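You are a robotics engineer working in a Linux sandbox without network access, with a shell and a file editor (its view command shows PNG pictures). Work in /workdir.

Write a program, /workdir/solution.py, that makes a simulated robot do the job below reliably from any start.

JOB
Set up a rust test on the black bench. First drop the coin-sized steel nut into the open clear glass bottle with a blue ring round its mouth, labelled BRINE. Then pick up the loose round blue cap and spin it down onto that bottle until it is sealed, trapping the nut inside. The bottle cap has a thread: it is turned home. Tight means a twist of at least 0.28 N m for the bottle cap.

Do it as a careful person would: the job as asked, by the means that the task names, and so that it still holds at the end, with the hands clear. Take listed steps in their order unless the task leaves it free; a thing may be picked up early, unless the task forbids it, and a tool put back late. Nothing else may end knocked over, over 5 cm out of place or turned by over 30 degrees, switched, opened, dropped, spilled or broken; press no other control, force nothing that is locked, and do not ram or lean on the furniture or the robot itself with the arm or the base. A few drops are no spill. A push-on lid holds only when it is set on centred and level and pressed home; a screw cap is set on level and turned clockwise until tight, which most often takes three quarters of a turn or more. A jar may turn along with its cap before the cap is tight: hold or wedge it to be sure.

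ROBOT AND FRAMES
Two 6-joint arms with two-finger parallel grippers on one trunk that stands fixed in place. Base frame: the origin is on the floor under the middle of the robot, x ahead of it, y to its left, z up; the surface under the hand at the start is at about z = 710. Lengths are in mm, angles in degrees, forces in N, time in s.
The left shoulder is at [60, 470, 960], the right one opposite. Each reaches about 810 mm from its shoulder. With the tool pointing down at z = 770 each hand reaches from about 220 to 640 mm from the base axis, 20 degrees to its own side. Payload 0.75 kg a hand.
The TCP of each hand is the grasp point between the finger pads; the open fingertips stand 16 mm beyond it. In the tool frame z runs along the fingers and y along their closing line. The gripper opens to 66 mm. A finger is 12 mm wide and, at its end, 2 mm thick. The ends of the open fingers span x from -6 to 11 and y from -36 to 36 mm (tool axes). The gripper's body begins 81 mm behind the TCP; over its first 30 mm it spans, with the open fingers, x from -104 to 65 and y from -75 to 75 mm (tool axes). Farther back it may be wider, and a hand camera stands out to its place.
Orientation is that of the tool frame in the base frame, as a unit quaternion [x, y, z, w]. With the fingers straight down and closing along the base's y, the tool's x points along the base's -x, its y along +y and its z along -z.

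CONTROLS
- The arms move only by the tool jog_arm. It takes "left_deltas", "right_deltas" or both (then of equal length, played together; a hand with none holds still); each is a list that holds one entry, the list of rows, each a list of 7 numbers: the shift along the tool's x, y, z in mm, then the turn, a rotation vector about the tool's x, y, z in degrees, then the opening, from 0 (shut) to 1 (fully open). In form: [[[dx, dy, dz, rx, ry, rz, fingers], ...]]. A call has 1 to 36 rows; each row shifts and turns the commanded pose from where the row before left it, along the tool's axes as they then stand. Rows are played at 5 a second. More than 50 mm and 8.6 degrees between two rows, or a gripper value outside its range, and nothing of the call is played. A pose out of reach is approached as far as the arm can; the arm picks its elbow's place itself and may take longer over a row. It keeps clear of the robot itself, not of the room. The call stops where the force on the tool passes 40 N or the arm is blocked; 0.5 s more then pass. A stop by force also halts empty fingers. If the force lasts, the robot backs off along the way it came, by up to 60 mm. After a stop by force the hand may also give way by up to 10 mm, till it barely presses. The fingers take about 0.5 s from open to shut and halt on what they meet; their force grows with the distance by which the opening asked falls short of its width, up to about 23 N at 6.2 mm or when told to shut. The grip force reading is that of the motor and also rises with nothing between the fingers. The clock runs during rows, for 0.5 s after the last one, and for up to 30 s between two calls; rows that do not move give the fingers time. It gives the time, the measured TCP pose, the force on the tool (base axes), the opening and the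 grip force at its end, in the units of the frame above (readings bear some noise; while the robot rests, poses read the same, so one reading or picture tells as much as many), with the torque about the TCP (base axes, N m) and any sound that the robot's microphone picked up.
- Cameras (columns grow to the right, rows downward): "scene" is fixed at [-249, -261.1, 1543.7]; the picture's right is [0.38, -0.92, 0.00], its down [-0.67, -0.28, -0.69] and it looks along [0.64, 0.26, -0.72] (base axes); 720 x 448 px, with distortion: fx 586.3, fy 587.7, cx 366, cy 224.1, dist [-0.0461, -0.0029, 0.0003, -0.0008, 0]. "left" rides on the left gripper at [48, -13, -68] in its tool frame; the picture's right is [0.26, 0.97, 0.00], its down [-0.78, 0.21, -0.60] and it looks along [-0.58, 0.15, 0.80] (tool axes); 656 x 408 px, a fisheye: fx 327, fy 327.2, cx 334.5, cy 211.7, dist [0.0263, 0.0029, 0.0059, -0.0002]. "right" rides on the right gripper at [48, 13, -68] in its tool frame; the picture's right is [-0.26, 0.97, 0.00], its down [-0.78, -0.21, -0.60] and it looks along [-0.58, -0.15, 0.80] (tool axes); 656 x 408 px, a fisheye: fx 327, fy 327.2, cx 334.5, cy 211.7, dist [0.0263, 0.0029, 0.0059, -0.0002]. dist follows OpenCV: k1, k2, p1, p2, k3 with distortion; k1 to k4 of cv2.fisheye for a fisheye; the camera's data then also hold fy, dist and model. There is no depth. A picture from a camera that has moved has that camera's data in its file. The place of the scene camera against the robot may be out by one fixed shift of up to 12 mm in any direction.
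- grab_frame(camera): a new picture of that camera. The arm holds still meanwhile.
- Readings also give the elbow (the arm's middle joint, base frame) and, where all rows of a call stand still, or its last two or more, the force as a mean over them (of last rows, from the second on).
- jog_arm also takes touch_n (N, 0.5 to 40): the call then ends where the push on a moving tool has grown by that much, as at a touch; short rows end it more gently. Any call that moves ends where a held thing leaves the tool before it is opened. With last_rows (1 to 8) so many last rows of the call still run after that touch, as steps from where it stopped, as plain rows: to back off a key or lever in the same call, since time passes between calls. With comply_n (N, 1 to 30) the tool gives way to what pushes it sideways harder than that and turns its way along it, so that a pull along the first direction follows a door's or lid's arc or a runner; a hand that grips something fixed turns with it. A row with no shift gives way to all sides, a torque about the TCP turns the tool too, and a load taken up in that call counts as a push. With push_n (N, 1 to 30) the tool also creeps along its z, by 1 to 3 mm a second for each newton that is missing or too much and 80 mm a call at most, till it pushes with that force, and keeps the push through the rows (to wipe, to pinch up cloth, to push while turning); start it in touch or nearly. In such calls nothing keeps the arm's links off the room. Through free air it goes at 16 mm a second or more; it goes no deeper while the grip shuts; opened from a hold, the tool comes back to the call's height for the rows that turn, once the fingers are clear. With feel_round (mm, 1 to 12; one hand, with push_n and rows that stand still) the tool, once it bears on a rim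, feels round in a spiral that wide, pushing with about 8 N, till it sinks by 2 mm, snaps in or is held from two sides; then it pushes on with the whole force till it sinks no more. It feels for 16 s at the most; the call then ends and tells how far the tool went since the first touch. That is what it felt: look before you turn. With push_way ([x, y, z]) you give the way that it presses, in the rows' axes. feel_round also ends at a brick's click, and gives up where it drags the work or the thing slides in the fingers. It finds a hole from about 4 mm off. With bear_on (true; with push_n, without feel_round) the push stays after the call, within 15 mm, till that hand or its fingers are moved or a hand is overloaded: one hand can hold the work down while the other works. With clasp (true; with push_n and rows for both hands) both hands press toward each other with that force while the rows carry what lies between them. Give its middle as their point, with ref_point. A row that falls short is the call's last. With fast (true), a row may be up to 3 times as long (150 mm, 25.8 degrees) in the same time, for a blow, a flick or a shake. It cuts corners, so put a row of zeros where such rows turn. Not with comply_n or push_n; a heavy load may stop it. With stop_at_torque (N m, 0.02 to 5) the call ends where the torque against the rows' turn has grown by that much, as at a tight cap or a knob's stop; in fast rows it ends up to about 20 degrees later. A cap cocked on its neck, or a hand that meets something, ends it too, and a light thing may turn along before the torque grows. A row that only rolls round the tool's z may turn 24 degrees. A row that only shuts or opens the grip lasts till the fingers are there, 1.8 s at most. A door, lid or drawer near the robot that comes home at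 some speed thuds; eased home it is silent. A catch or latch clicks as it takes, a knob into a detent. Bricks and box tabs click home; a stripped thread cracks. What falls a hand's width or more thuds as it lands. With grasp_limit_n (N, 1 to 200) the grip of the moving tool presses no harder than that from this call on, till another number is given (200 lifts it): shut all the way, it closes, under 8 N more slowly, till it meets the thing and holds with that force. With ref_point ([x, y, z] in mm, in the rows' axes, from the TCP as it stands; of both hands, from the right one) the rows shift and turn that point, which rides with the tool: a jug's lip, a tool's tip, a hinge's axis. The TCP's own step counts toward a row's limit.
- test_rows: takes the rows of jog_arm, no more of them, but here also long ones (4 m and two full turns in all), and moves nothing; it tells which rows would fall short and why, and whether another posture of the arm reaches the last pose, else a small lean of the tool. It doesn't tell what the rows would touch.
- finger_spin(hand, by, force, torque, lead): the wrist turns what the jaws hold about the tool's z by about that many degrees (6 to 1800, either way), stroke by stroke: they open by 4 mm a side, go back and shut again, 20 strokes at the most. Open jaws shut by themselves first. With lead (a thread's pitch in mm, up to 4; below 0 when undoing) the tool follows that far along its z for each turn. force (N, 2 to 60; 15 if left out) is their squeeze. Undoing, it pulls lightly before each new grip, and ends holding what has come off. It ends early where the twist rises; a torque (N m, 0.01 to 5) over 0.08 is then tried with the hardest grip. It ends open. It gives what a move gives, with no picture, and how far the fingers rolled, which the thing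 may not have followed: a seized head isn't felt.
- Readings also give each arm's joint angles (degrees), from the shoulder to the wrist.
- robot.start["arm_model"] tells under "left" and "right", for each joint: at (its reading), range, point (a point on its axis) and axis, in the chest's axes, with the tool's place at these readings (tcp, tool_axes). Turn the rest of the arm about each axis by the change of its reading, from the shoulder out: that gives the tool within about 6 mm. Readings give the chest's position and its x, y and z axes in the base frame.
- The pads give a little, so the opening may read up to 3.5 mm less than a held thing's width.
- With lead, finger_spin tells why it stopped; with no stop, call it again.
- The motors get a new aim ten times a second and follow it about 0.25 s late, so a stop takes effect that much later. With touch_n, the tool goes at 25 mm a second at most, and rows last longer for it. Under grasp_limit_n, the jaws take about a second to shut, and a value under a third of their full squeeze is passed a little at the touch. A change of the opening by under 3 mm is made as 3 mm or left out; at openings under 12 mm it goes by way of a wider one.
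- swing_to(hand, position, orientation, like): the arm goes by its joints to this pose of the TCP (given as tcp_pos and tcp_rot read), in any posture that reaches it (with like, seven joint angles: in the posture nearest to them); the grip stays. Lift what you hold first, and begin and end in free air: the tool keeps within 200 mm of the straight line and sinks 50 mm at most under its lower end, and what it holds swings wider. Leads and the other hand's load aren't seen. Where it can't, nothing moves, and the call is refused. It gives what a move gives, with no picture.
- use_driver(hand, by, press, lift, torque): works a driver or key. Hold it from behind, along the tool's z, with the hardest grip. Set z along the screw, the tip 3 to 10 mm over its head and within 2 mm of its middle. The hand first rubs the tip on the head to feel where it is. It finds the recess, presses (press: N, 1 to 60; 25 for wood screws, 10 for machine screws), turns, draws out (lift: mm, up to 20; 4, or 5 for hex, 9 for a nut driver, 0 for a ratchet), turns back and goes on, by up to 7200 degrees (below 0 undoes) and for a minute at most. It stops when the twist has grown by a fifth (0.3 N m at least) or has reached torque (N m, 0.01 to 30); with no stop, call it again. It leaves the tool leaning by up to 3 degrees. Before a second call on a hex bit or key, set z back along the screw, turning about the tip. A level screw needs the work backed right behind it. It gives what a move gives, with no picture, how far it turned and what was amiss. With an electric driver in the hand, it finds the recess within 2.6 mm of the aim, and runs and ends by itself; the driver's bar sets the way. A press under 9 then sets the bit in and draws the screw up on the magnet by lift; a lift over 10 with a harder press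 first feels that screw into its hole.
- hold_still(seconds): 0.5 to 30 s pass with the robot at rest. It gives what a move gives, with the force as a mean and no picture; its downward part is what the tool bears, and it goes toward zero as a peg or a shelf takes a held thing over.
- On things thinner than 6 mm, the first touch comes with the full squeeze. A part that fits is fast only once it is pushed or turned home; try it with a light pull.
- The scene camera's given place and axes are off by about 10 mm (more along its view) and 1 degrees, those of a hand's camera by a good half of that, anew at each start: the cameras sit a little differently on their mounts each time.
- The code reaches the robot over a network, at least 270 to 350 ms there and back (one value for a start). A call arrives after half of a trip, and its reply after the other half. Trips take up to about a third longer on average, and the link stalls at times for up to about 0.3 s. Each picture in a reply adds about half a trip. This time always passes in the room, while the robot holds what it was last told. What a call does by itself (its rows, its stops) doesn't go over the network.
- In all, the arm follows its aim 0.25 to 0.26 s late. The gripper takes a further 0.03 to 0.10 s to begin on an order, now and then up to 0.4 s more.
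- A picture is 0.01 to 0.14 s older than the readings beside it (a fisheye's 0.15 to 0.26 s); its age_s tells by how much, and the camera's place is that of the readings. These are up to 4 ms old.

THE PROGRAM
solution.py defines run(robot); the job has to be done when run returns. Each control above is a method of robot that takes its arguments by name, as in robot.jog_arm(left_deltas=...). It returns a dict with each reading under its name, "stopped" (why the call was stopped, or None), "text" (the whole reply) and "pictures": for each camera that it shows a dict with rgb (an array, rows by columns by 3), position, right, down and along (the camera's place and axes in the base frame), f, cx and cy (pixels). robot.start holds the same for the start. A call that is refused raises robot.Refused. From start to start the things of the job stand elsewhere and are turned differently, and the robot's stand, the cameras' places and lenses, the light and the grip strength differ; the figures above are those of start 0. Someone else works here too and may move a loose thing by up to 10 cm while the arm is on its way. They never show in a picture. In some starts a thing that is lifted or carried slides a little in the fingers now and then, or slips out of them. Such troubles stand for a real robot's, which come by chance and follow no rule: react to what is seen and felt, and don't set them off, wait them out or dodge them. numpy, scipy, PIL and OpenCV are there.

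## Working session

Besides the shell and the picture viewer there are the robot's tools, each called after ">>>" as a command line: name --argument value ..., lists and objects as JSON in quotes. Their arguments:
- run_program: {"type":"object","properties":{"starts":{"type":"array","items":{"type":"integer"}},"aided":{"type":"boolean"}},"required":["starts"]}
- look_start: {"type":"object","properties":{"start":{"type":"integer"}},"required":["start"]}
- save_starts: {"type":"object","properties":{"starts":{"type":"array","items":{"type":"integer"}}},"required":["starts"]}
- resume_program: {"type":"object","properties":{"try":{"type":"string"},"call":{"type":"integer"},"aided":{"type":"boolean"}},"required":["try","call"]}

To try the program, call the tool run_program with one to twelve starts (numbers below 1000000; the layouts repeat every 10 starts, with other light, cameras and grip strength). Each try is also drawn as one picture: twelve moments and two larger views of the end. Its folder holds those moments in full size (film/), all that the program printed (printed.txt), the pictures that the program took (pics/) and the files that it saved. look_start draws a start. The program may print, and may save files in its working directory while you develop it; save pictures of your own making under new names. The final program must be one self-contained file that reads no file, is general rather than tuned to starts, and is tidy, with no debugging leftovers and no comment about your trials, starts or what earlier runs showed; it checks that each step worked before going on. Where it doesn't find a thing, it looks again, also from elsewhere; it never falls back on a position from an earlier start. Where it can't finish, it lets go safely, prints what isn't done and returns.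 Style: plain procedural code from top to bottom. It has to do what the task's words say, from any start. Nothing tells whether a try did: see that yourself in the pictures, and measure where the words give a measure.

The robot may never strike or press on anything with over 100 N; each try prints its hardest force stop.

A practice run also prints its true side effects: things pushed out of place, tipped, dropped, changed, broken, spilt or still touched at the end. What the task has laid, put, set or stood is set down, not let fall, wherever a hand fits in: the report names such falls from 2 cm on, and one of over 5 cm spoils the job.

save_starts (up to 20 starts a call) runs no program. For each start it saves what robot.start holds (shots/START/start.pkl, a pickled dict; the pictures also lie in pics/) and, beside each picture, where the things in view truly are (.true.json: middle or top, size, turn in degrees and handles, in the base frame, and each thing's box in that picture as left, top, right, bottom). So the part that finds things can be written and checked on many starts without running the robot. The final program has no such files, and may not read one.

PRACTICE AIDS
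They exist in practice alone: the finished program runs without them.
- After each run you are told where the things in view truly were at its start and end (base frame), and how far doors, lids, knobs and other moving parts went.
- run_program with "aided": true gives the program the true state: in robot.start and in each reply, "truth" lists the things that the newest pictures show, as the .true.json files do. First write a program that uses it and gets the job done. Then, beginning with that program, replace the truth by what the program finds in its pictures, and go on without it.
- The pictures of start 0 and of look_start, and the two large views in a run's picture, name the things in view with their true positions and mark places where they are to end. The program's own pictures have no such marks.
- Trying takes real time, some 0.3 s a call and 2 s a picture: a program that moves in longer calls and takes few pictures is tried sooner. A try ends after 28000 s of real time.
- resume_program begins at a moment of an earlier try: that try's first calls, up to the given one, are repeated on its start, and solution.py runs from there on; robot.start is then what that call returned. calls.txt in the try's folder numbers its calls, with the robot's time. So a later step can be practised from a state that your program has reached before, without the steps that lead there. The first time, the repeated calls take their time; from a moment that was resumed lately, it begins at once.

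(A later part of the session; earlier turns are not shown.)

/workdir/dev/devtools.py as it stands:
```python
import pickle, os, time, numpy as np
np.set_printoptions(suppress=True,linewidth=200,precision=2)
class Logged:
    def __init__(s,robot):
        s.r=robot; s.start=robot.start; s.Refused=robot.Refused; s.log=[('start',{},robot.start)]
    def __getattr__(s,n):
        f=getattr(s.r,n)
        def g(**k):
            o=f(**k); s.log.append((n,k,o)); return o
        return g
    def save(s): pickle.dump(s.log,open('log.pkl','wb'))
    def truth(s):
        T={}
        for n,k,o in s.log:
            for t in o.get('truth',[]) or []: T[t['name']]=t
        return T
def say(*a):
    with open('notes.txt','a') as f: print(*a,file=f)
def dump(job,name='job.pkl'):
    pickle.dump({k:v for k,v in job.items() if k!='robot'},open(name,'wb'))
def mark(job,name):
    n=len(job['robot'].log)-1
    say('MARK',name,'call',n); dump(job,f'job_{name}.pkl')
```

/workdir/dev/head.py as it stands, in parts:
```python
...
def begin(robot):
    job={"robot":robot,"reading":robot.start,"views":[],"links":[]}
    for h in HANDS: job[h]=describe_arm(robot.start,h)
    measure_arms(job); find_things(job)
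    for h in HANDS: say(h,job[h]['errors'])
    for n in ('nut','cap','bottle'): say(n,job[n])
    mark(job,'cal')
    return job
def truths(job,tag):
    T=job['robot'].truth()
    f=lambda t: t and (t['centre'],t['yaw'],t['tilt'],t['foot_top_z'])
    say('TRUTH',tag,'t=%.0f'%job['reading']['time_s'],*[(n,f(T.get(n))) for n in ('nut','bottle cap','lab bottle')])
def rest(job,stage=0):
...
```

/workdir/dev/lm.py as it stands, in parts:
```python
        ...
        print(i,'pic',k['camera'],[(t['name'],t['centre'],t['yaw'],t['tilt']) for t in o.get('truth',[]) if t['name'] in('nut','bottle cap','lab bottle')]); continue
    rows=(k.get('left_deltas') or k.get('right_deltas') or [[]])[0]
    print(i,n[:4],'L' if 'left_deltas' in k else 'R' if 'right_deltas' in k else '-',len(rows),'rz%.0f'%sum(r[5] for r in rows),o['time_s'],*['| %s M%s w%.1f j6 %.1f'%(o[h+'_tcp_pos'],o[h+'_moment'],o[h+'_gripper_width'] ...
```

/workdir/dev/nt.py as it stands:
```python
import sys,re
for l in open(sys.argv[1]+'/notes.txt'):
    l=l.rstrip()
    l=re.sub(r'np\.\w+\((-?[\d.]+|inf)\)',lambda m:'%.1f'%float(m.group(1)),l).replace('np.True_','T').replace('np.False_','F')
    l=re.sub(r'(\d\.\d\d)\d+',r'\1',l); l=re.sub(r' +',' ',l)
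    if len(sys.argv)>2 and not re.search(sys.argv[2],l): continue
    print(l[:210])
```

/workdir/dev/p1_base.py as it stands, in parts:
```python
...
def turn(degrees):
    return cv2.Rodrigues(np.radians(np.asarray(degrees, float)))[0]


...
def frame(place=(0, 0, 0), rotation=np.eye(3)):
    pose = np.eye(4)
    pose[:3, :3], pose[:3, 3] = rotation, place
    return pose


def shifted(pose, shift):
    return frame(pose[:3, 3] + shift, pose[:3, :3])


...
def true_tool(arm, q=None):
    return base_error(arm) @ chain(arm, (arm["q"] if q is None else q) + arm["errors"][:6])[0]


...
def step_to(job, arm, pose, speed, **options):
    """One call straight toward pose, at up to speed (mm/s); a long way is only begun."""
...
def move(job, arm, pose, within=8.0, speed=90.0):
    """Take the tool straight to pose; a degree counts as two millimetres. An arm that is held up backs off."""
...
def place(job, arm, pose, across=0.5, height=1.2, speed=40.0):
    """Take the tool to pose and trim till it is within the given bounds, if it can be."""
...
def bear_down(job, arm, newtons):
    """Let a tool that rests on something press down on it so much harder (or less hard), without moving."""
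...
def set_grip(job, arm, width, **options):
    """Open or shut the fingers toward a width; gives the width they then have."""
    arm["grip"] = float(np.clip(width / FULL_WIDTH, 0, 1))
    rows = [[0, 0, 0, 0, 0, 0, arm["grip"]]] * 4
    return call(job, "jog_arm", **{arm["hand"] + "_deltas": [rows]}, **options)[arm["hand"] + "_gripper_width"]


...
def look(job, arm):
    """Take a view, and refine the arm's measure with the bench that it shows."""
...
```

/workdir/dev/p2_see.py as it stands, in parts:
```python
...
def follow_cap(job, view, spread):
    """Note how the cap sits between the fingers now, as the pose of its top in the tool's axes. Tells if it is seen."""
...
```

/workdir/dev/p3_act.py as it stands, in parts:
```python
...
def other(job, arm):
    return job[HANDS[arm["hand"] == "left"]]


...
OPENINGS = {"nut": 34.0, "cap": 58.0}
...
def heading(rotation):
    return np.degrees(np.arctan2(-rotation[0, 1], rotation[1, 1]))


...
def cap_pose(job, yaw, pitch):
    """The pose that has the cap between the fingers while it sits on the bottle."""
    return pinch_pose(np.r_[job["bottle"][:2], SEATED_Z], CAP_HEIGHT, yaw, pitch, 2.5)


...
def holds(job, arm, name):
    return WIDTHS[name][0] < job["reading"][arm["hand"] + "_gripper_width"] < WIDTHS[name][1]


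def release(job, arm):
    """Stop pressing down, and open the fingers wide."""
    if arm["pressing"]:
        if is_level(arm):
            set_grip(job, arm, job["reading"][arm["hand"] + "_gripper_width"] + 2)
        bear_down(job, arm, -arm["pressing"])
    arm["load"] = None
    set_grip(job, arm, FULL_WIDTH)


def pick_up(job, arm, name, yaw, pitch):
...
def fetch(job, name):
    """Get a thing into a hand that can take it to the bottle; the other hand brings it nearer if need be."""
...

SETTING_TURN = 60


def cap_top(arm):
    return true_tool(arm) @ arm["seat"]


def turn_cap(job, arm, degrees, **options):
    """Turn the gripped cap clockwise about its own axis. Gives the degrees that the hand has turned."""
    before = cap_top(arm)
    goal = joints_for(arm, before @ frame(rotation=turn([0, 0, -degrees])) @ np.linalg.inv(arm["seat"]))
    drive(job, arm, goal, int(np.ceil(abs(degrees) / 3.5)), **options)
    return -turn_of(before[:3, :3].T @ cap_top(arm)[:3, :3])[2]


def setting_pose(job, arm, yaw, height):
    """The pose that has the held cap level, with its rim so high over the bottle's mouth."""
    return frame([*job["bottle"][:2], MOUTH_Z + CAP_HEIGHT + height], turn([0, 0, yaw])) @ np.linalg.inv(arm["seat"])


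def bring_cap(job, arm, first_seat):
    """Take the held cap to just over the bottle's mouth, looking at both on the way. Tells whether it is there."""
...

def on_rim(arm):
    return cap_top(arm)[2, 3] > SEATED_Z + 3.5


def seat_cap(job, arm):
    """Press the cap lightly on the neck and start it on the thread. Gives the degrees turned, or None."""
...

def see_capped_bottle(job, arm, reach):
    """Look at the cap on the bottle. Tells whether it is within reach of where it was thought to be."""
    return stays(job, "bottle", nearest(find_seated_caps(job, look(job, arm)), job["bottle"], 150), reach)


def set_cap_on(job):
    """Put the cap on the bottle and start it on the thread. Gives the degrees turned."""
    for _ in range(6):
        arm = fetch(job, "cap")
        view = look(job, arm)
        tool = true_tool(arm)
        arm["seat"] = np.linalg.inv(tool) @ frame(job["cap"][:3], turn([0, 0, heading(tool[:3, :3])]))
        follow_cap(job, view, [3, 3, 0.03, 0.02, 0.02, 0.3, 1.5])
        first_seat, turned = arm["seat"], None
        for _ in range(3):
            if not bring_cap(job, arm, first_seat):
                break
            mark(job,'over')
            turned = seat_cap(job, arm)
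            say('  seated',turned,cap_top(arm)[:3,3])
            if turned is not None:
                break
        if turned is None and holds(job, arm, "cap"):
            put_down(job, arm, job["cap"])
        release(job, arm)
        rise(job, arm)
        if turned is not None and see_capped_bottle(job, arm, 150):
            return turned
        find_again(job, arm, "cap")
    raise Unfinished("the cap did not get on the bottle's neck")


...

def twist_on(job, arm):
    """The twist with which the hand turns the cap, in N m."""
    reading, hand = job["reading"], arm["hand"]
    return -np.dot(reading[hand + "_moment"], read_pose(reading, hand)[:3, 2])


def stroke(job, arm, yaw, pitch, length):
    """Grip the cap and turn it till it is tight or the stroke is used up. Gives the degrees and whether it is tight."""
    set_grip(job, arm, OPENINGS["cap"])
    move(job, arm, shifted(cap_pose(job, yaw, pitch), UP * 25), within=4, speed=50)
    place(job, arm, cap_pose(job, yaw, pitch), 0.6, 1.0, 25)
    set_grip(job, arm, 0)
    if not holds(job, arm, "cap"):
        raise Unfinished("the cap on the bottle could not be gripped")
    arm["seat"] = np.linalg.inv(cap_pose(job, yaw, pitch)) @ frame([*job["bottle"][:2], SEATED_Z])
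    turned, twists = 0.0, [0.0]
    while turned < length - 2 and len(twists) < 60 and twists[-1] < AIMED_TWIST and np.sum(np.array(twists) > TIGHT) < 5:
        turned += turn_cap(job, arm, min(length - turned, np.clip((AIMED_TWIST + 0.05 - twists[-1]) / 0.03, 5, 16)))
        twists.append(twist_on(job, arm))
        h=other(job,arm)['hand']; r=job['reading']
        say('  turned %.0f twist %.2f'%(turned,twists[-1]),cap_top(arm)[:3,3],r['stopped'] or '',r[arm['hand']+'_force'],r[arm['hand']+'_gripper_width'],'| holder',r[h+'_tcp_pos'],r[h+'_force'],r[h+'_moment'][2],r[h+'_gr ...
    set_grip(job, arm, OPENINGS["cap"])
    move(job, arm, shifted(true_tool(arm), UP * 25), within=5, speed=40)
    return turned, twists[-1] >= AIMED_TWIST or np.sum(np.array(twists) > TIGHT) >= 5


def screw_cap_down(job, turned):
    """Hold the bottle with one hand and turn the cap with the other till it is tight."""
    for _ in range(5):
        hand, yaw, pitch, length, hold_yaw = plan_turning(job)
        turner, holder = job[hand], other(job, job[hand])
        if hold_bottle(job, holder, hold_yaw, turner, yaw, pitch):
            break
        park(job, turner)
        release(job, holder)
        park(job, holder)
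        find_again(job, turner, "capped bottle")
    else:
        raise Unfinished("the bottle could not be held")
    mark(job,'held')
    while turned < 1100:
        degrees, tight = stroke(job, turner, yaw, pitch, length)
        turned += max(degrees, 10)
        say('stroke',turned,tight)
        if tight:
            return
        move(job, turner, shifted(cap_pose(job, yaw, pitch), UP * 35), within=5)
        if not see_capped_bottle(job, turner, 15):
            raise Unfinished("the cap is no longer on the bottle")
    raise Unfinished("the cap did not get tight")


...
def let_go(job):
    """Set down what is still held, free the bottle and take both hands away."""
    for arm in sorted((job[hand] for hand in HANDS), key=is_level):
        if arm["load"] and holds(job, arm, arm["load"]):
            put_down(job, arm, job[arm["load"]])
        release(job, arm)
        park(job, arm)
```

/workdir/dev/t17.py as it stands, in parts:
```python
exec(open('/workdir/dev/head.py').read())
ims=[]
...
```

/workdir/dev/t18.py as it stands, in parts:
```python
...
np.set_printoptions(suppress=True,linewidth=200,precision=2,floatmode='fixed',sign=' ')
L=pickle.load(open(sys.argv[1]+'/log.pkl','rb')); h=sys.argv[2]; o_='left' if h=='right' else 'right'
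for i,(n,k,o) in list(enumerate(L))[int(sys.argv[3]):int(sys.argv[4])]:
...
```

```bash
cd /workdir; cat > dev/t19.py <<'E'
exec(open('/workdir/dev/head.py').read())
import sys,re,glob
for d in sys.argv[1:]:
    L=pickle.load(open(d+'/log.pkl','rb')); N=open(d+'/notes.txt').read().split('\n')
    for i,l in enumerate(N):
        if l.startswith('MARK over'):
            c=int(l.split()[-1]); T={t['name']:t for t in L[c][2]['truth']}
            f=lambda l:[np.array(x.split(),float) for x in re.findall(r'\[([^\]]*)\]',l.replace(',',''))]
            b=f(N[i-1]); cap,bo=T.get('bottle cap'),T.get('lab bottle')
            t=f(N[i+1])[0]; p=f(N[i+2])[0]
            print(d,'true',np.array(cap['centre'])-bo['centre']-[0,0,78],'tilt',cap['tilt'],'est',b[3]-np.r_[b[2][:2],866],'touch',t-np.r_[b[2][:2],866],'pushed',p-np.r_[b[2][:2],866])
            print('      calls',[(len(k.get('left_deltas',k.get('right_deltas',[[]]))[0])) for n,k,o in L[c+1:c+9]])
E
python3 dev/t19.py runs/021_start1 runs/021_start8 runs/022_start*| grep -v calls; python3 - <<'E'
import pickle
L=pickle.load(open('/workdir/runs/022_start5/log.pkl','rb'))
print([t for t in L[177][2]['truth'] if 'bottle' in t['name']])
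E
```

```text
runs/021_start1 true [0. 0. 6.] tilt 1 est [-0.35  0.27  4.04] touch [-0.34  0.06  1.31] pushed [  1.31   0.1  -10.67]
runs/021_start8 true [0. 0. 4.] tilt 0 est [-0.18  0.13  3.06] touch [-0.12 -0.24 -1.18] pushed [ 0.97 -0.76 -1.05]
runs/022_start0 true [ 0. -1.  4.] tilt 1 est [-0.02 -0.22  3.06] touch [-0.1   0.17  0.08] pushed [ -0.35  -0.84 -10.21]
runs/022_start2 true [-1.  0.  4.] tilt 0 est [-0.11 -0.14  3.57] touch [ 0.09 -0.44 -0.38] pushed [ 0.29 -0.66 -8.83]
runs/022_start3 true [ 1. -1.  6.] tilt 3 est [0.12 0.04 4.69] touch [ 0.27  0.46 -0.74] pushed [ 1.43 -0.57 -1.63]
runs/022_start5 true [-1.  0.  4.] tilt 1 est [-0.45  0.18  2.72] touch [-0.04 -0.14  0.9 ] pushed [ 3.63 -3.73 -1.1 ]
runs/022_start5 true [0. 0. 6.] tilt 2 est [0.15 0.02 4.86] touch [ 0.46  0.21 -0.81] pushed [-0.31  0.52 -5.19]
runs/022_start6 true [-1.  0.  5.] tilt 1 est [-0.25  0.03  2.58] touch [ 0.21  0.4  -0.13] pushed [ -0.58  -1.08 -10.09]
runs/022_start7 true [0. 0. 5.] tilt 1 est [0.2  0.07 4.32] touch [ 0.4   0.15 -0.53] pushed [ 0.21  0.26 -8.96]
runs/022_start9 true [-1.  1.  1.] tilt 0 est [-0.15  0.8   0.25] touch [0.45 0.24 0.3 ] pushed [ 1.53 -2.62 -0.56]
runs/022_start9 true [0. 0. 4.] tilt 1 est [ 0.19 -0.11  3.23] touch [-0.19  0.45 -0.17] pushed [ -0.64  -0.01 -10.66]
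[{'name': 'lab bottle', 'centre': [430.0, -10.0, 780.0], 'size': [70.0, 70.0, 140.0], 'yaw': 106.0, 'tilt': 0, 'foot_top_z': [710.0, 850.0]}, {'name': 'bottle cap', 'centre': [429.0, -10.0, 862.0], 'size': [42.0, 42.0, 16.0], 'yaw': -27.0, 'tilt': 1, 'foot_top_z': [853.0, 871.0]}]
```

```bash
cd /workdir; python3 - <<'E'
s=open('dev/p3_act.py').read()
a=s.index('def on_rim(arm):'); b=s.index('def see_capped_bottle')
new='''def rim_height(arm):
    """How high the rim of the held cap is over the bottle's mouth."""
    return cap_top(arm)[2, 3] - CAP_HEIGHT - MOUTH_Z


def sink_cap(job, arm):
    """Lower the cap over the neck in short steps, centring it anew with each. Tells whether it went down."""
    yaw = heading(cap_top(arm)[:3, :3])
    place(job, arm, setting_pose(job, arm, yaw, 1.5), 0.35, 1.0, 15)
    trace=[cap_top(arm)[:3,3]-np.r_[job['bottle'][:2],866]]
    for twist in (0, 0, 0, 0, 10, -10, 10, -10):
        if rim_height(arm) > -3.5:
            step_to(job, arm, setting_pose(job, arm, yaw - twist, rim_height(arm) - (0.5 if twist else 2.0)), 8)
            trace.append(cap_top(arm)[:3,3]-np.r_[job['bottle'][:2],866])
    if rim_height(arm) < -3.5:
        step_to(job, arm, setting_pose(job, arm, yaw, -12), 12)
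        trace.append(cap_top(arm)[:3,3]-np.r_[job['bottle'][:2],866])
    say('  sink',*[t.round(1) for t in trace])
    return rim_height(arm) < -6


def start_thread(job, arm):
    """Turn the cap a little under a light push, so that it takes the thread. Gives the degrees turned."""
    bear_down(job, arm, 4)
    turned = turn_cap(job, arm, 20) + turn_cap(job, arm, 20)
    say('  started',cap_top(arm)[:3,3],job['reading'][arm['hand']+'_force'])
    bear_down(job, arm, -4)
    return turned


'''
s=s[:a]+new+s[b:]
def rep(a,b):
    global s
    assert s.count(a)==1,(a,s.count(a))
    s=s.replace(a,b)
rep('''        for _ in range(3):
            if not bring_cap(job, arm, first_seat):
                break
            mark(job,'over')
            turned = seat_cap(job, arm)
            say('  seated',turned,cap_top(arm)[:3,3])
            if turned is not None:
                break
''','''        for _ in range(5):
            if not bring_cap(job, arm, first_seat):
                break
            mark(job,'over')
            if sink_cap(job, arm):
                turned = start_thread(job, arm)
                break
''')
open('dev/p3_act.py','w').write(s)
E
cat > solution.py <<'E'
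exec(open('/workdir/dev/head.py').read())
def run(robot):
    robot=Logged(robot)
    try:
        job=begin(robot)
        arm = fetch(job, "cap")
        view = look(job, arm)
        tool = true_tool(arm)
        arm["seat"] = np.linalg.inv(tool) @ frame(job["cap"][:3], turn([0, 0, heading(tool[:3, :3])]))
        follow_cap(job, view, [3, 3, 0.03, 0.02, 0.02, 0.3, 1.5])
        first=arm['seat']
        for i in range(7):
            if not bring_cap(job,arm,first): say('bring failed'); break
            T=robot.truth(); say('TRUE',T['bottle cap']['centre'],T['bottle cap']['tilt'],T['lab bottle']['centre'],T['lab bottle']['yaw'])
            say('SUNK',sink_cap(job,arm))
        let_go(job)
    finally: robot.save()
E
```

```text
(no output)
```

>>> run_program --starts '[5,9,3]' --aided true

```text
start 5: the program crashed; ended at 0 s after 0 calls; force stops 0; side effects: none; picture: runs/023_start5/film.png
truly, at the start (base frame, mm): nut middle [412.0, -125.0, 714.0], turned -175.0 degrees; lab bottle middle [430.0, -10.0, 780.0], turned 106.0 degrees; bottle cap middle [300.0, 170.0, 718.0], turned -90.0 degrees; conical flask middle [530.0, -20.0, 782.0], turned -90.0 degrees; marker cap middle [476.0, 146.0, 718.0], turned -176.0 degrees; marker pen middle [471.0, 197.0, 719.0], turned -176.0 degrees; petri dish middle [500.0, -140.0, 717.0], turned -90.0 degrees; stirrer plate stir dial middle [573.0, 105.0, 760.0], turned to 0.0 degrees (shut 0.0, open 180.0); stirrer plate heat dial middle [573.0, 195.0, 760.0], turned to 270.0 degrees (shut 270.0, open 0.0); pad of report forms middle [490.0, -290.0, 714.0], turned -85.0 degrees; small lab beaker middle [561.0, 321.0, 748.0], turned -120.0 degrees; medium lab beaker middle [510.0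, 410.0, 757.0], turned -80.0 degrees; measuring cylinder middle [700.0, -40.0, 835.0], turned -90.0 degrees; lab balance tare button middle [641.0, -300.0, 771.0], slid to -0.0 (shut 0.0, open 2.0)
truly, at the end (base frame, mm): nut middle [412.0, -125.0, 714.0], turned -175.0 degrees; lab bottle middle [430.0, -10.0, 780.0], turned 106.0 degrees; bottle cap middle [300.0, 170.0, 718.0], turned -90.0 degrees; conical flask middle [530.0, -20.0, 782.0], turned -90.0 degrees; marker cap middle [476.0, 146.0, 718.0], turned -176.0 degrees; marker pen middle [471.0, 197.0, 719.0], turned -176.0 degrees; petri dish middle [500.0, -140.0, 717.0], turned -90.0 degrees; stirrer plate stir dial middle [573.0, 105.0, 760.0], turned to 0.0 degrees (shut 0.0, open 180.0); stirrer plate heat dial middle [573.0, 195.0, 760.0], turned to 270.0 degrees (shut 270.0, open 0.0); pad of report forms middle [490.0, -290.0, 714.0], turned -85.0 degrees; small lab beaker middle [561.0, 321.0, 748.0], turned -120.0 degrees; medium lab beaker middle [510.0, 410.0, 757.0], turned -80.0 degrees; measuring cylinder middle [700.0, -40.0, 835.0], turned -90.0 degrees; lab balance tare button middle [641.0, -300.0, 771.0], slid to -0.0 (shut 0.0, open 2.0)
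truly, parts that move: stirrer plate stir dial turns from 0 (shut) to 180 (open) degrees: 0 at the start, 0 to 0 on the way, 0 at the end; stirrer plate heat dial turns from 270 (shut) to 0 (open) degrees: 270 at the start, 270 to 270 on the way, 270 at the end; lab balance tare button slides from 0 (shut) to 2 (open) mm: -0 at the start, -0 to -0 on the way, -0 at the end
le>
    from ._cythonized_array_utils import *
  File "scipy/linalg/_cythonized_array_utils.pyx", line 11, in init scipy.linalg._cythonized_array_utils
    from scipy._lib._array_api import (Array, array_namespace, is_lazy_array,
                                       is_numpy, is_marray, xp_result_device,
                                       xp_size, xp_result_type)
    from scipy._lib.array_api_compat import (
    ...<11 lines>...
    )
    from numpy import *  # noqa: F403  # pyright: ignore[reportWildcardImportFromLibrary]
    ^^^^^^^^^^^^^^^^^^^
  File "<frozen importlib._bootstrap>", line 1418, in _handle_fromlist
  File "<frozen importlib._bootstrap>", line 1420, in _handle_fromlist
    import numpy.testing as testing
    from ._private import extbuild
    import pathlib
    from ._local import *
    import ntpath
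  File "<frozen importlib._bootstrap>", line 1360, in _find_and_load
  File "<frozen importlib._bootstrap>", line 1331, in _find_and_load_unlocked
  File "<frozen importlib._bootstrap>", line 935, in _load_unlocked
  File "<frozen importlib._bootstrap>", line 1176, in exec_module
  File "<frozen ntpath>", line 172, in <module>
  File "/workdir/dev/nt.py", line 2, in <module>
    for l in open(sys.argv[1]+'/notes.txt'):
                  ~~~~~~~~^^^
IndexError: list index out of range

start 9: the program crashed; ended at 0 s after 0 calls; force stops 0; side effects: none; picture: runs/023_start9/film.png
truly, at the start (base frame, mm): nut middle [265.0, -170.0, 714.0], turned 62.0 degrees; lab bottle middle [398.0, -75.0, 780.0], turned 15.0 degrees; bottle cap middle [300.0, 170.0, 718.0], turned -90.0 degrees; marker cap middle [476.0, 146.0, 718.0], turned -176.0 degrees; conical flask middle [530.0, -20.0, 782.0], turned -90.0 degrees; stirrer plate stir dial middle [573.0, 105.0, 760.0], turned to 0.0 degrees (shut 0.0, open 180.0); marker pen middle [471.0, 197.0, 719.0], turned -176.0 degrees; stirrer plate heat dial middle [573.0, 195.0, 760.0], turned to 270.0 degrees (shut 270.0, open 0.0); petri dish middle [500.0, -140.0, 717.0], turned -90.0 degrees; pad of report forms middle [490.0, -290.0, 714.0], turned -85.0 degrees; small lab beaker middle [561.0, 321.0, 748.0], turned -120.0 degrees; measuring cylinder middle [700.0, -40.0, 835.0], turned -90.0 degrees
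truly, at the end (base frame, mm): nut middle [265.0, -170.0, 714.0], turned 62.0 degrees; lab bottle middle [398.0, -75.0, 780.0], turned 15.0 degrees; bottle cap middle [300.0, 170.0, 718.0], turned -90.0 degrees; marker cap middle [476.0, 146.0, 718.0], turned -176.0 degrees; conical flask middle [530.0, -20.0, 782.0], turned -90.0 degrees; stirrer plate stir dial middle [573.0, 105.0, 760.0], turned to 0.0 degrees (shut 0.0, open 180.0); marker pen middle [471.0, 197.0, 719.0], turned -176.0 degrees; stirrer plate heat dial middle [573.0, 195.0, 760.0], turned to 270.0 degrees (shut 270.0, open 0.0); petri dish middle [500.0, -140.0, 717.0], turned -90.0 degrees; pad of report forms middle [490.0, -290.0, 714.0], turned -85.0 degrees; small lab beaker middle [561.0, 321.0, 748.0], turned -120.0 degrees; measuring cylinder middle [700.0, -40.0, 835.0], turned -90.0 degrees
truly, parts that move: stirrer plate stir dial turns from 0 (shut) to 180 (open) degrees: 0 at the start, 0 to 0 on the way, 0 at the end; stirrer plate heat dial turns from 270 (shut) to 0 (open) degrees: 270 at the start, 270 to 270 on the way, 270 at the end
le>
    from ._cythonized_array_utils import *
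  File "scipy/linalg/_cythonized_array_utils.pyx", line 11, in init scipy.linalg._cythonized_array_utils
    from scipy._lib._array_api import (Array, array_namespace, is_lazy_array,
                                       is_numpy, is_marray, xp_result_device,
                                       xp_size, xp_result_type)
    from scipy._lib.array_api_compat import (
    ...<11 lines>...
    )
    from numpy import *  # noqa: F403  # pyright: ignore[reportWildcardImportFromLibrary]
    ^^^^^^^^^^^^^^^^^^^
  File "<frozen importlib._bootstrap>", line 1418, in _handle_fromlist
  File "<frozen importlib._bootstrap>", line 1420, in _handle_fromlist
    import numpy.testing as testing
    from ._private import extbuild
    import pathlib
    from ._local import *
    import ntpath
  File "<frozen importlib._bootstrap>", line 1360, in _find_and_load
  File "<frozen importlib._bootstrap>", line 1331, in _find_and_load_unlocked
  File "<frozen importlib._bootstrap>", line 935, in _load_unlocked
  File "<frozen importlib._bootstrap>", line 1176, in exec_module
  File "<frozen ntpath>", line 172, in <module>
  File "/workdir/dev/nt.py", line 2, in <module>
    for l in open(sys.argv[1]+'/notes.txt'):
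                  ~~~~~~~~^^^
IndexError: list index out of range

start 3: the program crashed; ended at 0 s after 0 calls; force stops 0; side effects: none; picture: runs/023_start3/film.png
truly, at the start (base frame, mm): nut middle [264.0, -193.0, 714.0], turned -150.0 degrees; lab bottle middle [414.0, 62.0, 780.0], turned -101.0 degrees; bottle cap middle [300.0, 170.0, 718.0], turned -90.0 degrees; marker pen middle [471.0, 197.0, 719.0], turned -176.0 degrees; conical flask middle [530.0, -20.0, 782.0], turned -90.0 degrees; marker cap middle [476.0, 146.0, 718.0], turned -176.0 degrees; stirrer plate heat dial middle [573.0, 195.0, 760.0], turned to 270.0 degrees (shut 270.0, open 0.0); petri dish middle [500.0, -140.0, 717.0], turned -90.0 degrees; stirrer plate stir dial middle [573.0, 105.0, 760.0], turned to 0.0 degrees (shut 0.0, open 180.0); small lab beaker middle [561.0, 321.0, 748.0], turned -120.0 degrees; medium lab beaker middle [510.0, 410.0, 757.0], turned -80.0 degrees; pad of report forms middle [490.0, -290.0, 714.0], turned -85.0 degrees; blue bottle cap middle [660.0, 450.0, 878.0], turned -90.0 degrees; measuring cylinder middle [700.0, -40.0, 835.0], turned -90.0 degrees; lab balance tare button middle [641.0, -300.0, 771.0], slid to -0.0 (shut 0.0, open 2.0)
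truly, at the end (base frame, mm): nut middle [264.0, -193.0, 714.0], turned -150.0 degrees; lab bottle middle [414.0, 62.0, 780.0], turned -101.0 degrees; bottle cap middle [300.0, 170.0, 718.0], turned -90.0 degrees; marker pen middle [471.0, 197.0, 719.0], turned -176.0 degrees; conical flask middle [530.0, -20.0, 782.0], turned -90.0 degrees; marker cap middle [476.0, 146.0, 718.0], turned -176.0 degrees; stirrer plate heat dial middle [573.0, 195.0, 760.0], turned to 270.0 degrees (shut 270.0, open 0.0); petri dish middle [500.0, -140.0, 717.0], turned -90.0 degrees; stirrer plate stir dial middle [573.0, 105.0, 760.0], turned to 0.0 degrees (shut 0.0, open 180.0); small lab beaker middle [561.0, 321.0, 748.0], turned -120.0 degrees; medium lab beaker middle [510.0, 410.0, 757.0], turned -80.0 degrees; pad of report forms middle [490.0, -290.0, 714.0], turned -85.0 degrees; blue bottle cap middle [660.0, 450.0, 878.0], turned -90.0 degrees; measuring cylinder middle [700.0, -40.0, 835.0], turned -90.0 degrees; lab balance tare button middle [641.0, -300.0, 771.0], slid to -0.0 (shut 0.0, open 2.0)
truly, parts that move: stirrer plate heat dial turns from 270 (shut) to 0 (open) degrees: 270 at the start, 270 to 270 on the way, 270 at the end; stirrer plate stir dial turns from 0 (shut) to 180 (open) degrees: 0 at the start, 0 to 0 on the way, 0 at the end; lab balance tare button slides from 0 (shut) to 2 (open) mm: -0 at the start, -0 to -0 on the way, -0 at the end
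le>
    from ._cythonized_array_utils import *
  File "scipy/linalg/_cythonized_array_utils.pyx", line 11, in init scipy.linalg._cythonized_array_utils
    from scipy._lib._array_api import (Array, array_namespace, is_lazy_array,
                                       is_numpy, is_marray, xp_result_device,
                                       xp_size, xp_result_type)
    from scipy._lib.array_api_compat import (
    ...<11 lines>...
    )
    from numpy import *  # noqa: F403  # pyright: ignore[reportWildcardImportFromLibrary]
    ^^^^^^^^^^^^^^^^^^^
  File "<frozen importlib._bootstrap>", line 1418, in _handle_fromlist
  File "<frozen importlib._bootstrap>", line 1420, in _handle_fromlist
    import numpy.testing as testing
    from ._private import extbuild
    import pathlib
    from ._local import *
    import ntpath
  File "<frozen importlib._bootstrap>", line 1360, in _find_and_load
  File "<frozen importlib._bootstrap>", line 1331, in _find_and_load_unlocked
  File "<frozen importlib._bootstrap>", line 935, in _load_unlocked
  File "<frozen importlib._bootstrap>", line 1176, in exec_module
  File "<frozen ntpath>", line 172, in <module>
  File "/workdir/dev/nt.py", line 2, in <module>
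    for l in open(sys.argv[1]+'/notes.txt'):
                  ~~~~~~~~^^^
IndexError: list index out of range
```

```bash
cd /workdir; mv dev/nt.py dev/shownotes.py; rm -rf dev/__pycache__ runs/023_*; python3 -c "exec(open('solution.py').read()); print('ok')"
```

```text
ok
```

>>> run_program --starts '[5,9,3]' --aided true

```text
start 5: the program crashed; ended at 597 s after 273 calls; force stops 0; side effects: reagent was pushed out of place; reagent/cap is still touched; picture: runs/024_start5/film.png
truly, at the start (base frame, mm): nut middle [412.0, -125.0, 714.0], turned -175.0 degrees; lab bottle middle [430.0, -10.0, 780.0], turned 106.0 degrees; bottle cap middle [300.0, 170.0, 718.0], turned -90.0 degrees; conical flask middle [530.0, -20.0, 782.0], turned -90.0 degrees; marker cap middle [476.0, 146.0, 718.0], turned -176.0 degrees; marker pen middle [471.0, 197.0, 719.0], turned -176.0 degrees; petri dish middle [500.0, -140.0, 717.0], turned -90.0 degrees; stirrer plate stir dial middle [573.0, 105.0, 760.0], turned to 0.0 degrees (shut 0.0, open 180.0); stirrer plate heat dial middle [573.0, 195.0, 760.0], turned to 270.0 degrees (shut 270.0, open 0.0); pad of report forms middle [490.0, -290.0, 714.0], turned -85.0 degrees; small lab beaker middle [561.0, 321.0, 748.0], turned -120.0 degrees; medium lab beaker middle [510.0, 410.0, 757.0], turned -80.0 degrees; measuring cylinder middle [700.0, -40.0, 835.0], turned -90.0 degrees; lab balance tare button middle [641.0, -300.0, 771.0], slid to -0.0 (shut 0.0, open 2.0)
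truly, at the end (base frame, mm): nut middle [412.0, -125.0, 714.0], turned -175.0 degrees; lab bottle middle [289.0, 298.0, 936.0], turned 128.0 degrees; bottle cap middle [296.0, 301.0, 1004.0], turned -12.0 degrees; pad of report forms middle [490.0, -290.0, 714.0], turned -85.0 degrees; petri dish middle [500.0, -140.0, 717.0], turned -90.0 degrees; marker pen middle [471.0, 197.0, 719.0], turned -176.0 degrees; medium lab beaker middle [510.0, 410.0, 757.0], turned -80.0 degrees; small lab beaker middle [561.0, 321.0, 748.0], turned -120.0 degrees; marker cap middle [476.0, 146.0, 718.0], turned -176.0 degrees; lab balance tare button middle [641.0, -300.0, 771.0], slid to -0.0 (shut 0.0, open 2.0); conical flask middle [530.0, -20.0, 782.0], turned -90.0 degrees; stirrer plate heat dial middle [573.0, 195.0, 760.0], turned to 270.0 degrees (shut 270.0, open 0.0); blue bottle cap middle [660.0, 450.0, 878.0], turned -90.0 degrees; stirrer plate stir dial middle [573.0, 105.0, 760.0], turned to 0.0 degrees (shut 0.0, open 180.0)
truly, parts that move: stirrer plate stir dial turns from 0 (shut) to 180 (open) degrees: 0 at the start, 0 to 0 on the way, 0 at the end; stirrer plate heat dial turns from 270 (shut) to 0 (open) degrees: 270 at the start, 270 to 270 on the way, 270 at the end; lab balance tare button slides from 0 (shut) to 2 (open) mm: -0 at the start, -0 to -0 on the way, -0 at the end; first strip end turns from 0 (shut) to 90 (open) degrees: 0 at the start, 0 to 0 on the way, 0 at the end; second strip end turns from 0 (shut) to 90 (open) degrees: 0 at the start, 0 to 0 on the way, 0 at the end; third strip end turns from 0 (shut) to 90 (open) degrees: 0 at the start, 0 to 0 on the way, 0 at the end; lab balance side door slides from 0 (shut) to 108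 (open) mm: 0 at the start, 0 to 0 on the way, 0 at the end; fourth strip end turns from 0 (shut) to 90 (open) degrees: 0 at the start, 0 to 0 on the way, 0 at the end
Traceback (most recent call last):
  File "solution.py", line 13, in run
    if not bring_cap(job,arm,first): say('bring failed'); break
           ~~~~~~~~~^^^^^^^^^^^^^^^
  File "p3_act", line 429, in bring_cap
  File "p3_act", line 68, in find_again
<run_path>.Unfinished: the bottle is nowhere to be seen

start 9: the program ran to its end; ended at 727 s after 382 calls; force stops 0; side effects: reagent was pushed out of place; picture: runs/024_start9/film.png
truly, at the start (base frame, mm): nut middle [265.0, -170.0, 714.0], turned 62.0 degrees; lab bottle middle [398.0, -75.0, 780.0], turned 15.0 degrees; bottle cap middle [300.0, 170.0, 718.0], turned -90.0 degrees; marker cap middle [476.0, 146.0, 718.0], turned -176.0 degrees; conical flask middle [530.0, -20.0, 782.0], turned -90.0 degrees; stirrer plate stir dial middle [573.0, 105.0, 760.0], turned to 0.0 degrees (shut 0.0, open 180.0); marker pen middle [471.0, 197.0, 719.0], turned -176.0 degrees; stirrer plate heat dial middle [573.0, 195.0, 760.0], turned to 270.0 degrees (shut 270.0, open 0.0); petri dish middle [500.0, -140.0, 717.0], turned -90.0 degrees; pad of report forms middle [490.0, -290.0, 714.0], turned -85.0 degrees; small lab beaker middle [561.0, 321.0, 748.0], turned -120.0 degrees; measuring cylinder middle [700.0, -40.0, 835.0], turned -90.0 degrees
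truly, at the end (base frame, mm): nut middle [265.0, -170.0, 714.0], turned 62.0 degrees; lab bottle middle [368.0, -22.0, 780.0], turned 26.0 degrees; bottle cap middle [297.0, 173.0, 718.0], turned -88.0 degrees; marker pen middle [471.0, 197.0, 719.0], turned -176.0 degrees; medium lab beaker middle [510.0, 410.0, 757.0], turned -80.0 degrees; pad of report forms middle [490.0, -290.0, 714.0], turned -85.0 degrees; small lab beaker middle [561.0, 321.0, 748.0], turned -120.0 degrees; marker cap middle [476.0, 146.0, 718.0], turned -176.0 degrees; stirrer plate heat dial middle [573.0, 195.0, 760.0], turned to 270.0 degrees (shut 270.0, open 0.0); petri dish middle [500.0, -140.0, 717.0], turned -90.0 degrees; first strip end middle [470.0, 504.0, 711.0], turned to 0.0 degrees (shut 0.0, open 90.0); blue bottle cap middle [660.0, 450.0, 878.0], turned -90.0 degrees; stirrer plate stir dial middle [573.0, 105.0, 760.0], turned to 0.0 degrees (shut 0.0, open 180.0); lab balance tare button middle [641.0, -300.0, 771.0], slid to -0.0 (shut 0.0, open 2.0); second strip end middle [501.0, 519.0, 711.0], turned to 0.0 degrees (shut 0.0, open 90.0); aluminium strip middle [470.0, 554.0, 711.0], turned -90.0 degrees
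truly, parts that move: stirrer plate stir dial turns from 0 (shut) to 180 (open) degrees: 0 at the start, 0 to 0 on the way, 0 at the end; stirrer plate heat dial turns from 270 (shut) to 0 (open) degrees: 270 at the start, 270 to 270 on the way, 270 at the end; first strip end turns from 0 (shut) to 90 (open) degrees: 0 at the start, 0 to 0 on the way, 0 at the end; second strip end turns from 0 (shut) to 90 (open) degrees: 0 at the start, 0 to 0 on the way, 0 at the end; lab balance tare button slides from 0 (shut) to 2 (open) mm: -0 at the start, -0 to -0 on the way, -0 at the end; third strip end turns from 0 (shut) to 90 (open) degrees: 0 at the start, 0 to 0 on the way, 0 at the end; lab balance side door slides from 0 (shut) to 108 (open) mm: 0 at the start, 0 to 0 on the way, 0 at the end

start 3: the program ran to its end; ended at 694 s after 358 calls; force stops 0; side effects: none; picture: runs/024_start3/film.png
truly, at the start (base frame, mm): nut middle [264.0, -193.0, 714.0], turned -150.0 degrees; lab bottle middle [414.0, 62.0, 780.0], turned -101.0 degrees; bottle cap middle [300.0, 170.0, 718.0], turned -90.0 degrees; marker pen middle [471.0, 197.0, 719.0], turned -176.0 degrees; conical flask middle [530.0, -20.0, 782.0], turned -90.0 degrees; marker cap middle [476.0, 146.0, 718.0], turned -176.0 degrees; stirrer plate heat dial middle [573.0, 195.0, 760.0], turned to 270.0 degrees (shut 270.0, open 0.0); petri dish middle [500.0, -140.0, 717.0], turned -90.0 degrees; stirrer plate stir dial middle [573.0, 105.0, 760.0], turned to 0.0 degrees (shut 0.0, open 180.0); small lab beaker middle [561.0, 321.0, 748.0], turned -120.0 degrees; medium lab beaker middle [510.0, 410.0, 757.0], turned -80.0 degrees; pad of report forms middle [490.0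, -290.0, 714.0], turned -85.0 degrees; blue bottle cap middle [660.0, 450.0, 878.0], turned -90.0 degrees; measuring cylinder middle [700.0, -40.0, 835.0], turned -90.0 degrees; lab balance tare button middle [641.0, -300.0, 771.0], slid to -0.0 (shut 0.0, open 2.0)
truly, at the end (base frame, mm): nut middle [264.0, -193.0, 714.0], turned -150.0 degrees; lab bottle middle [404.0, 78.0, 780.0], turned -100.0 degrees; bottle cap middle [299.0, 172.0, 718.0], turned -87.0 degrees; marker pen middle [471.0, 197.0, 719.0], turned -176.0 degrees; medium lab beaker middle [510.0, 410.0, 757.0], turned -80.0 degrees; pad of report forms middle [490.0, -290.0, 714.0], turned -85.0 degrees; small lab beaker middle [561.0, 321.0, 748.0], turned -120.0 degrees; marker cap middle [476.0, 146.0, 718.0], turned -176.0 degrees; stirrer plate heat dial middle [573.0, 195.0, 760.0], turned to 270.0 degrees (shut 270.0, open 0.0); petri dish middle [500.0, -140.0, 717.0], turned -90.0 degrees; first strip end middle [470.0, 504.0, 711.0], turned to 0.0 degrees (shut 0.0, open 90.0); blue bottle cap middle [660.0, 450.0, 878.0], turned -90.0 degrees; stirrer plate stir dial middle [573.0, 105.0, 760.0], turned to 0.0 degrees (shut 0.0, open 180.0); lab balance tare button middle [641.0, -300.0, 771.0], slid to -0.0 (shut 0.0, open 2.0); second strip end middle [501.0, 519.0, 711.0], turned to 0.0 degrees (shut 0.0, open 90.0); aluminium strip middle [470.0, 554.0, 711.0], turned -90.0 degrees
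truly, parts that move: stirrer plate heat dial turns from 270 (shut) to 0 (open) degrees: 270 at the start, 270 to 270 on the way, 270 at the end; stirrer plate stir dial turns from 0 (shut) to 180 (open) degrees: 0 at the start, 0 to 0 on the way, 0 at the end; lab balance tare button slides from 0 (shut) to 2 (open) mm: -0 at the start, -0 to -0 on the way, -0 at the end; first strip end turns from 0 (shut) to 90 (open) degrees: 0 at the start, 0 to 0 on the way, 0 at the end; second strip end turns from 0 (shut) to 90 (open) degrees: 0 at the start, 0 to 0 on the way, 0 at the end; third strip end turns from 0 (shut) to 90 (open) degrees: 0 at the start, 0 to 0 on the way, 0 at the end; lab balance side door slides from 0 (shut) to 108 (open) mm: 0 at the start, 0 to 0 on the way, 0 at the end
```

```bash
cd /workdir; for s in 5 9 3; do echo == $s; python3 dev/shownotes.py runs/024_start$s 'plan|TRUE|sink|failed' | sed 's/\[ /[/g; s/ \]/]/g'; done
```

```text
== 5
plan cap (28.0, 'left', -80.0, -20, T)
TRUE [431.0, -11.0, 863.0] 1 [430.0, -10.0, 780.0] 106.0
 sink [-0.1 -0.2 0.6] [-0.3 0.3 -0.1] [-0.7 0.6 -3.8] [0.4 -0.8 -10.2]
TRUE [432.0, -12.0, 863.0] 1 [431.0, -11.0, 780.0] 107.0
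 sink [0.4 -0.3 0.4] [-1.5 1. -2.7] [-0.5 0.4 -3.4] [-0.3 -0.2 -3.4] [0.7 0.1 -3.] [-0.1 0.2 -10.1] [-2.2 0.5 -10.2]
== 9
plan cap (40.7, 'left', -80.0, -32, T)
TRUE [398.0, -76.0, 864.0] 1 [398.0, -75.0, 780.0] 15.0
 sink [-0.4 0.2 1.8] [0.1 0.1 0.6] [0.6 0.1 -1.6] [1.2 -0.1 -2.] [0.8 0.5 -4.8] [0.6 0.6 -10.4]
TRUE [389.0, -63.0, 861.0] 1 [390.0, -63.0, 780.0] 15.0
 sink [0.2 0.4 2.7] [0.9 -1.3 2.1] [-0.1 -0.9 1.2] [-0.4 1.4 -0.8] [-0.4 1.3 -0.9] [0.1 0.3 -10.] [-1.1 1.6 -10.]
TRUE [389.0, -61.0, 862.0] 0 [389.0, -61.0, 780.0] 20.0
 sink [0.2 -0.1 0.9] [-0.1 -0.3 0.6] [-0.1 -0.5 0.4] [-0.3 -1. 0.2] [-0.4 0.1 -3.] [-0.4 -0.4 -10.4] [0.4 2.5 -10.1]
TRUE [390.0, -60.0, 863.0] 0 [390.0, -60.0, 780.0] 24.0
 sink [0.1 0.5 0.] [0. 0.5 -4.1] [-0. 0.2 -10.3]
TRUE [385.0, -53.0, 864.0] 1 [384.0, -52.0, 780.0] 25.0
 sink [-0.2 0.3 1.4] [-0.9 0.5 -0.7] [0.3 -0.3 -3.4] [0.3 -0.8 -5.9] [0.6 0.1 -10.2]
TRUE [380.0, -43.0, 862.0] 1 [379.0, -43.0, 780.0] 25.0
 sink [-0.1 0.2 2.2] [-0.1 0.7 0.6] [-0.2 -1. -0.6] [-0.3 -0.7 -2.1] [-0.3 -0.4 -4.] [0.7 -0.3 -10.3]
TRUE [376.0, -33.0, 863.0] 1 [375.0, -33.0, 780.0] 25.0
 sink [0.1 -0.1 2.6] [1. 0. 1.7] [0.2 0.1 -1.4] [0.1 -0.1 -1.6] [0.3 -1.3 -4.1] [0.4 -0.1 -10.3]
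== 3
plan cap (4.5, 'left', -80.0, 0, T)
TRUE [415.0, 61.0, 862.0] 3 [414.0, 62.0, 780.0] -101.0
 sink [0.2 -0.4 0.2] [0.8 -0.2 -1.8] [1. -0.1 -1.9] [1. -0.1 -1.9] [1.1 -0.1 -2.5] [-0.1 0.6 -8.3] [-0. -0.4 -8.7]
TRUE [414.0, 62.0, 863.0] 2 [414.0, 62.0, 780.0] -101.0
 sink [-0.3 0.2 1.2] [-0.6 -0.4 -2.1] [-0.1 -0.1 -2.7] [-0.3 0.5 -5.9] [1.9 -1.7 -8.7]
TRUE [415.0, 60.0, 863.0] 1 [416.0, 60.0, 780.0] -101.0
 sink [-0.2 -0.2 1.9] [0. 0.4 -3.9] [2.2 -0.8 -8.8]
TRUE [419.0, 59.0, 863.0] 4 [418.0, 59.0, 780.0] -101.0
 sink [-0.5 0.5 1.1] [0.3 -0.4 -0.3] [-0.9 -0.3 -2.1] [-0.9 -0.2 -6.6] [-0.8 -0.4 -6.9]
TRUE [419.0, 58.0, 865.0] 1 [418.0, 59.0, 780.0] -101.0
 sink [0.1 -0. 0.7] [1.7 -0.5 0.8] [0.5 0.6 -3.2] [0.3 0.2 -3.6] [0.2 -0.2 -10.4]
TRUE [415.0, 63.0, 863.0] 1 [415.0, 64.0, 780.0] -101.0
 sink [0.2 0.2 2.1] [0.6 0.7 1.7] [2.1 0.4 1.2] [-0.7 0.5 -3.1] [-0.8 -0.1 -5.4] [-0.3 -0.5 -10.]
TRUE [409.0, 70.0, 862.0] 2 [408.0, 70.0, 780.0] -101.0
 sink [-0.4 0.3 1.1] [-0.4 -0.2 -3.] [0.3 0.5 -3.7] [0.7 0.3 -9.2]
```

```bash
cd /workdir; python3 - <<'E'
s=open('dev/p3_act.py').read()
a=s.index('def twist_on(job, arm):'); b=s.index('def screw_cap_down')
new='''def twist_on(job, arm):
    """The clockwise twist on the cap in N m, as the turning hand or the holding hand feels it."""
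    return max(job["reading"][arm["hand"] + "_moment"][2], -job["reading"][other(job, arm)["hand"] + "_moment"][2])


def is_tight(twists):
    return twists[-1] >= AIMED_TWIST or np.count_nonzero(np.array(twists[-8:]) > TIGHT) >= 5


def stroke(job, arm, yaw, pitch, length, twists):
    """Grip the cap and turn it under a light push, noting the twist after each step, till it is tight,
    the stroke is used up or the fingers slide off. Gives the degrees turned."""
    set_grip(job, arm, OPENINGS["cap"])
    move(job, arm, shifted(cap_pose(job, yaw, pitch), UP * 25), within=4, speed=50)
    place(job, arm, cap_pose(job, yaw, pitch), 0.6, 1.0, 25)
    width, turned = set_grip(job, arm, 0), 0.0
    if holds(job, arm, "cap"):
        arm["seat"] = np.linalg.inv(cap_pose(job, yaw, pitch)) @ frame([*job["bottle"][:2], SEATED_Z])
        bear_down(job, arm, 5)
        for _ in range(60):
            step = np.clip((AIMED_TWIST + 0.05 - max(twists[-3:])) / 0.03, 4, 16)
            turned += turn_cap(job, arm, np.sign(length) * min(abs(length - turned), step))
            twists.append(twist_on(job, arm))
            h=other(job,arm)['hand']; r=job['reading']
            say('  turned %.0f twist %.2f'%(turned,twists[-1]),cap_top(arm)[:3,3],r['stopped'] or '',r[arm['hand']+'_force'],r[arm['hand']+'_gripper_width'],'| holder',r[h+'_tcp_pos'],r[h+'_force'],r[h+'_moment'][2],r[h+'_gripper_width'])
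            slid = job["reading"][arm["hand"] + "_gripper_width"] < width - 1.2
            if slid or abs(turned) > abs(length) - 2 or length > 0 and is_tight(twists):
                break
        bear_down(job, arm, -5)
    set_grip(job, arm, OPENINGS["cap"])
    move(job, arm, shifted(true_tool(arm), UP * 25), within=5, speed=40)
    return turned


'''
s=s[:a]+new+s[b:]
def rep(a,b):
    global s
    assert s.count(a)==1,(a,s.count(a))
    s=s.replace(a,b)
rep('''    while turned < 1100:
        degrees, tight = stroke(job, turner, yaw, pitch, length)
        turned += max(degrees, 10)
        say('stroke',turned,tight)
        if tight:
            return
''','''    twists, eased = [0.0], False
    for _ in range(6 + 900 // length):
        turned += stroke(job, turner, yaw, pitch, length, twists)
        say('stroke',turned,is_tight(twists))
        if is_tight(twists):
            if turned > LEAST_TURN or eased:
                return
            turned += stroke(job, turner, yaw - 80, pitch, -80, twists)
            twists, eased = [0.0], True
''')
rep('''SETTING_TURN = 60
''','''SETTING_TURN = 60
LEAST_TURN = 150                 # a cap that binds sooner may be cocked: it is eased back and turned down anew
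''')
rep('''    bear_down(job, arm, 4)
    turned = turn_cap(job, arm, 20) + turn_cap(job, arm, 20)
''','''    arm["load"] = None
    bear_down(job, arm, 5)
    turned = turn_cap(job, arm, 20) + turn_cap(job, arm, 20)
''')
rep('''    bear_down(job, arm, -4)
''','''    bear_down(job, arm, -5)
''')
open('dev/p3_act.py','w').write(s)
E
cat > solution.py <<'E'
exec(open('/workdir/dev/head.py').read())
def run(robot):
    robot=Logged(robot)
    try:
        rest(begin(robot))
    finally: robot.save()
E
python3 -c "exec(open('solution.py').read()); print('ok')"
```

```text
ok
```

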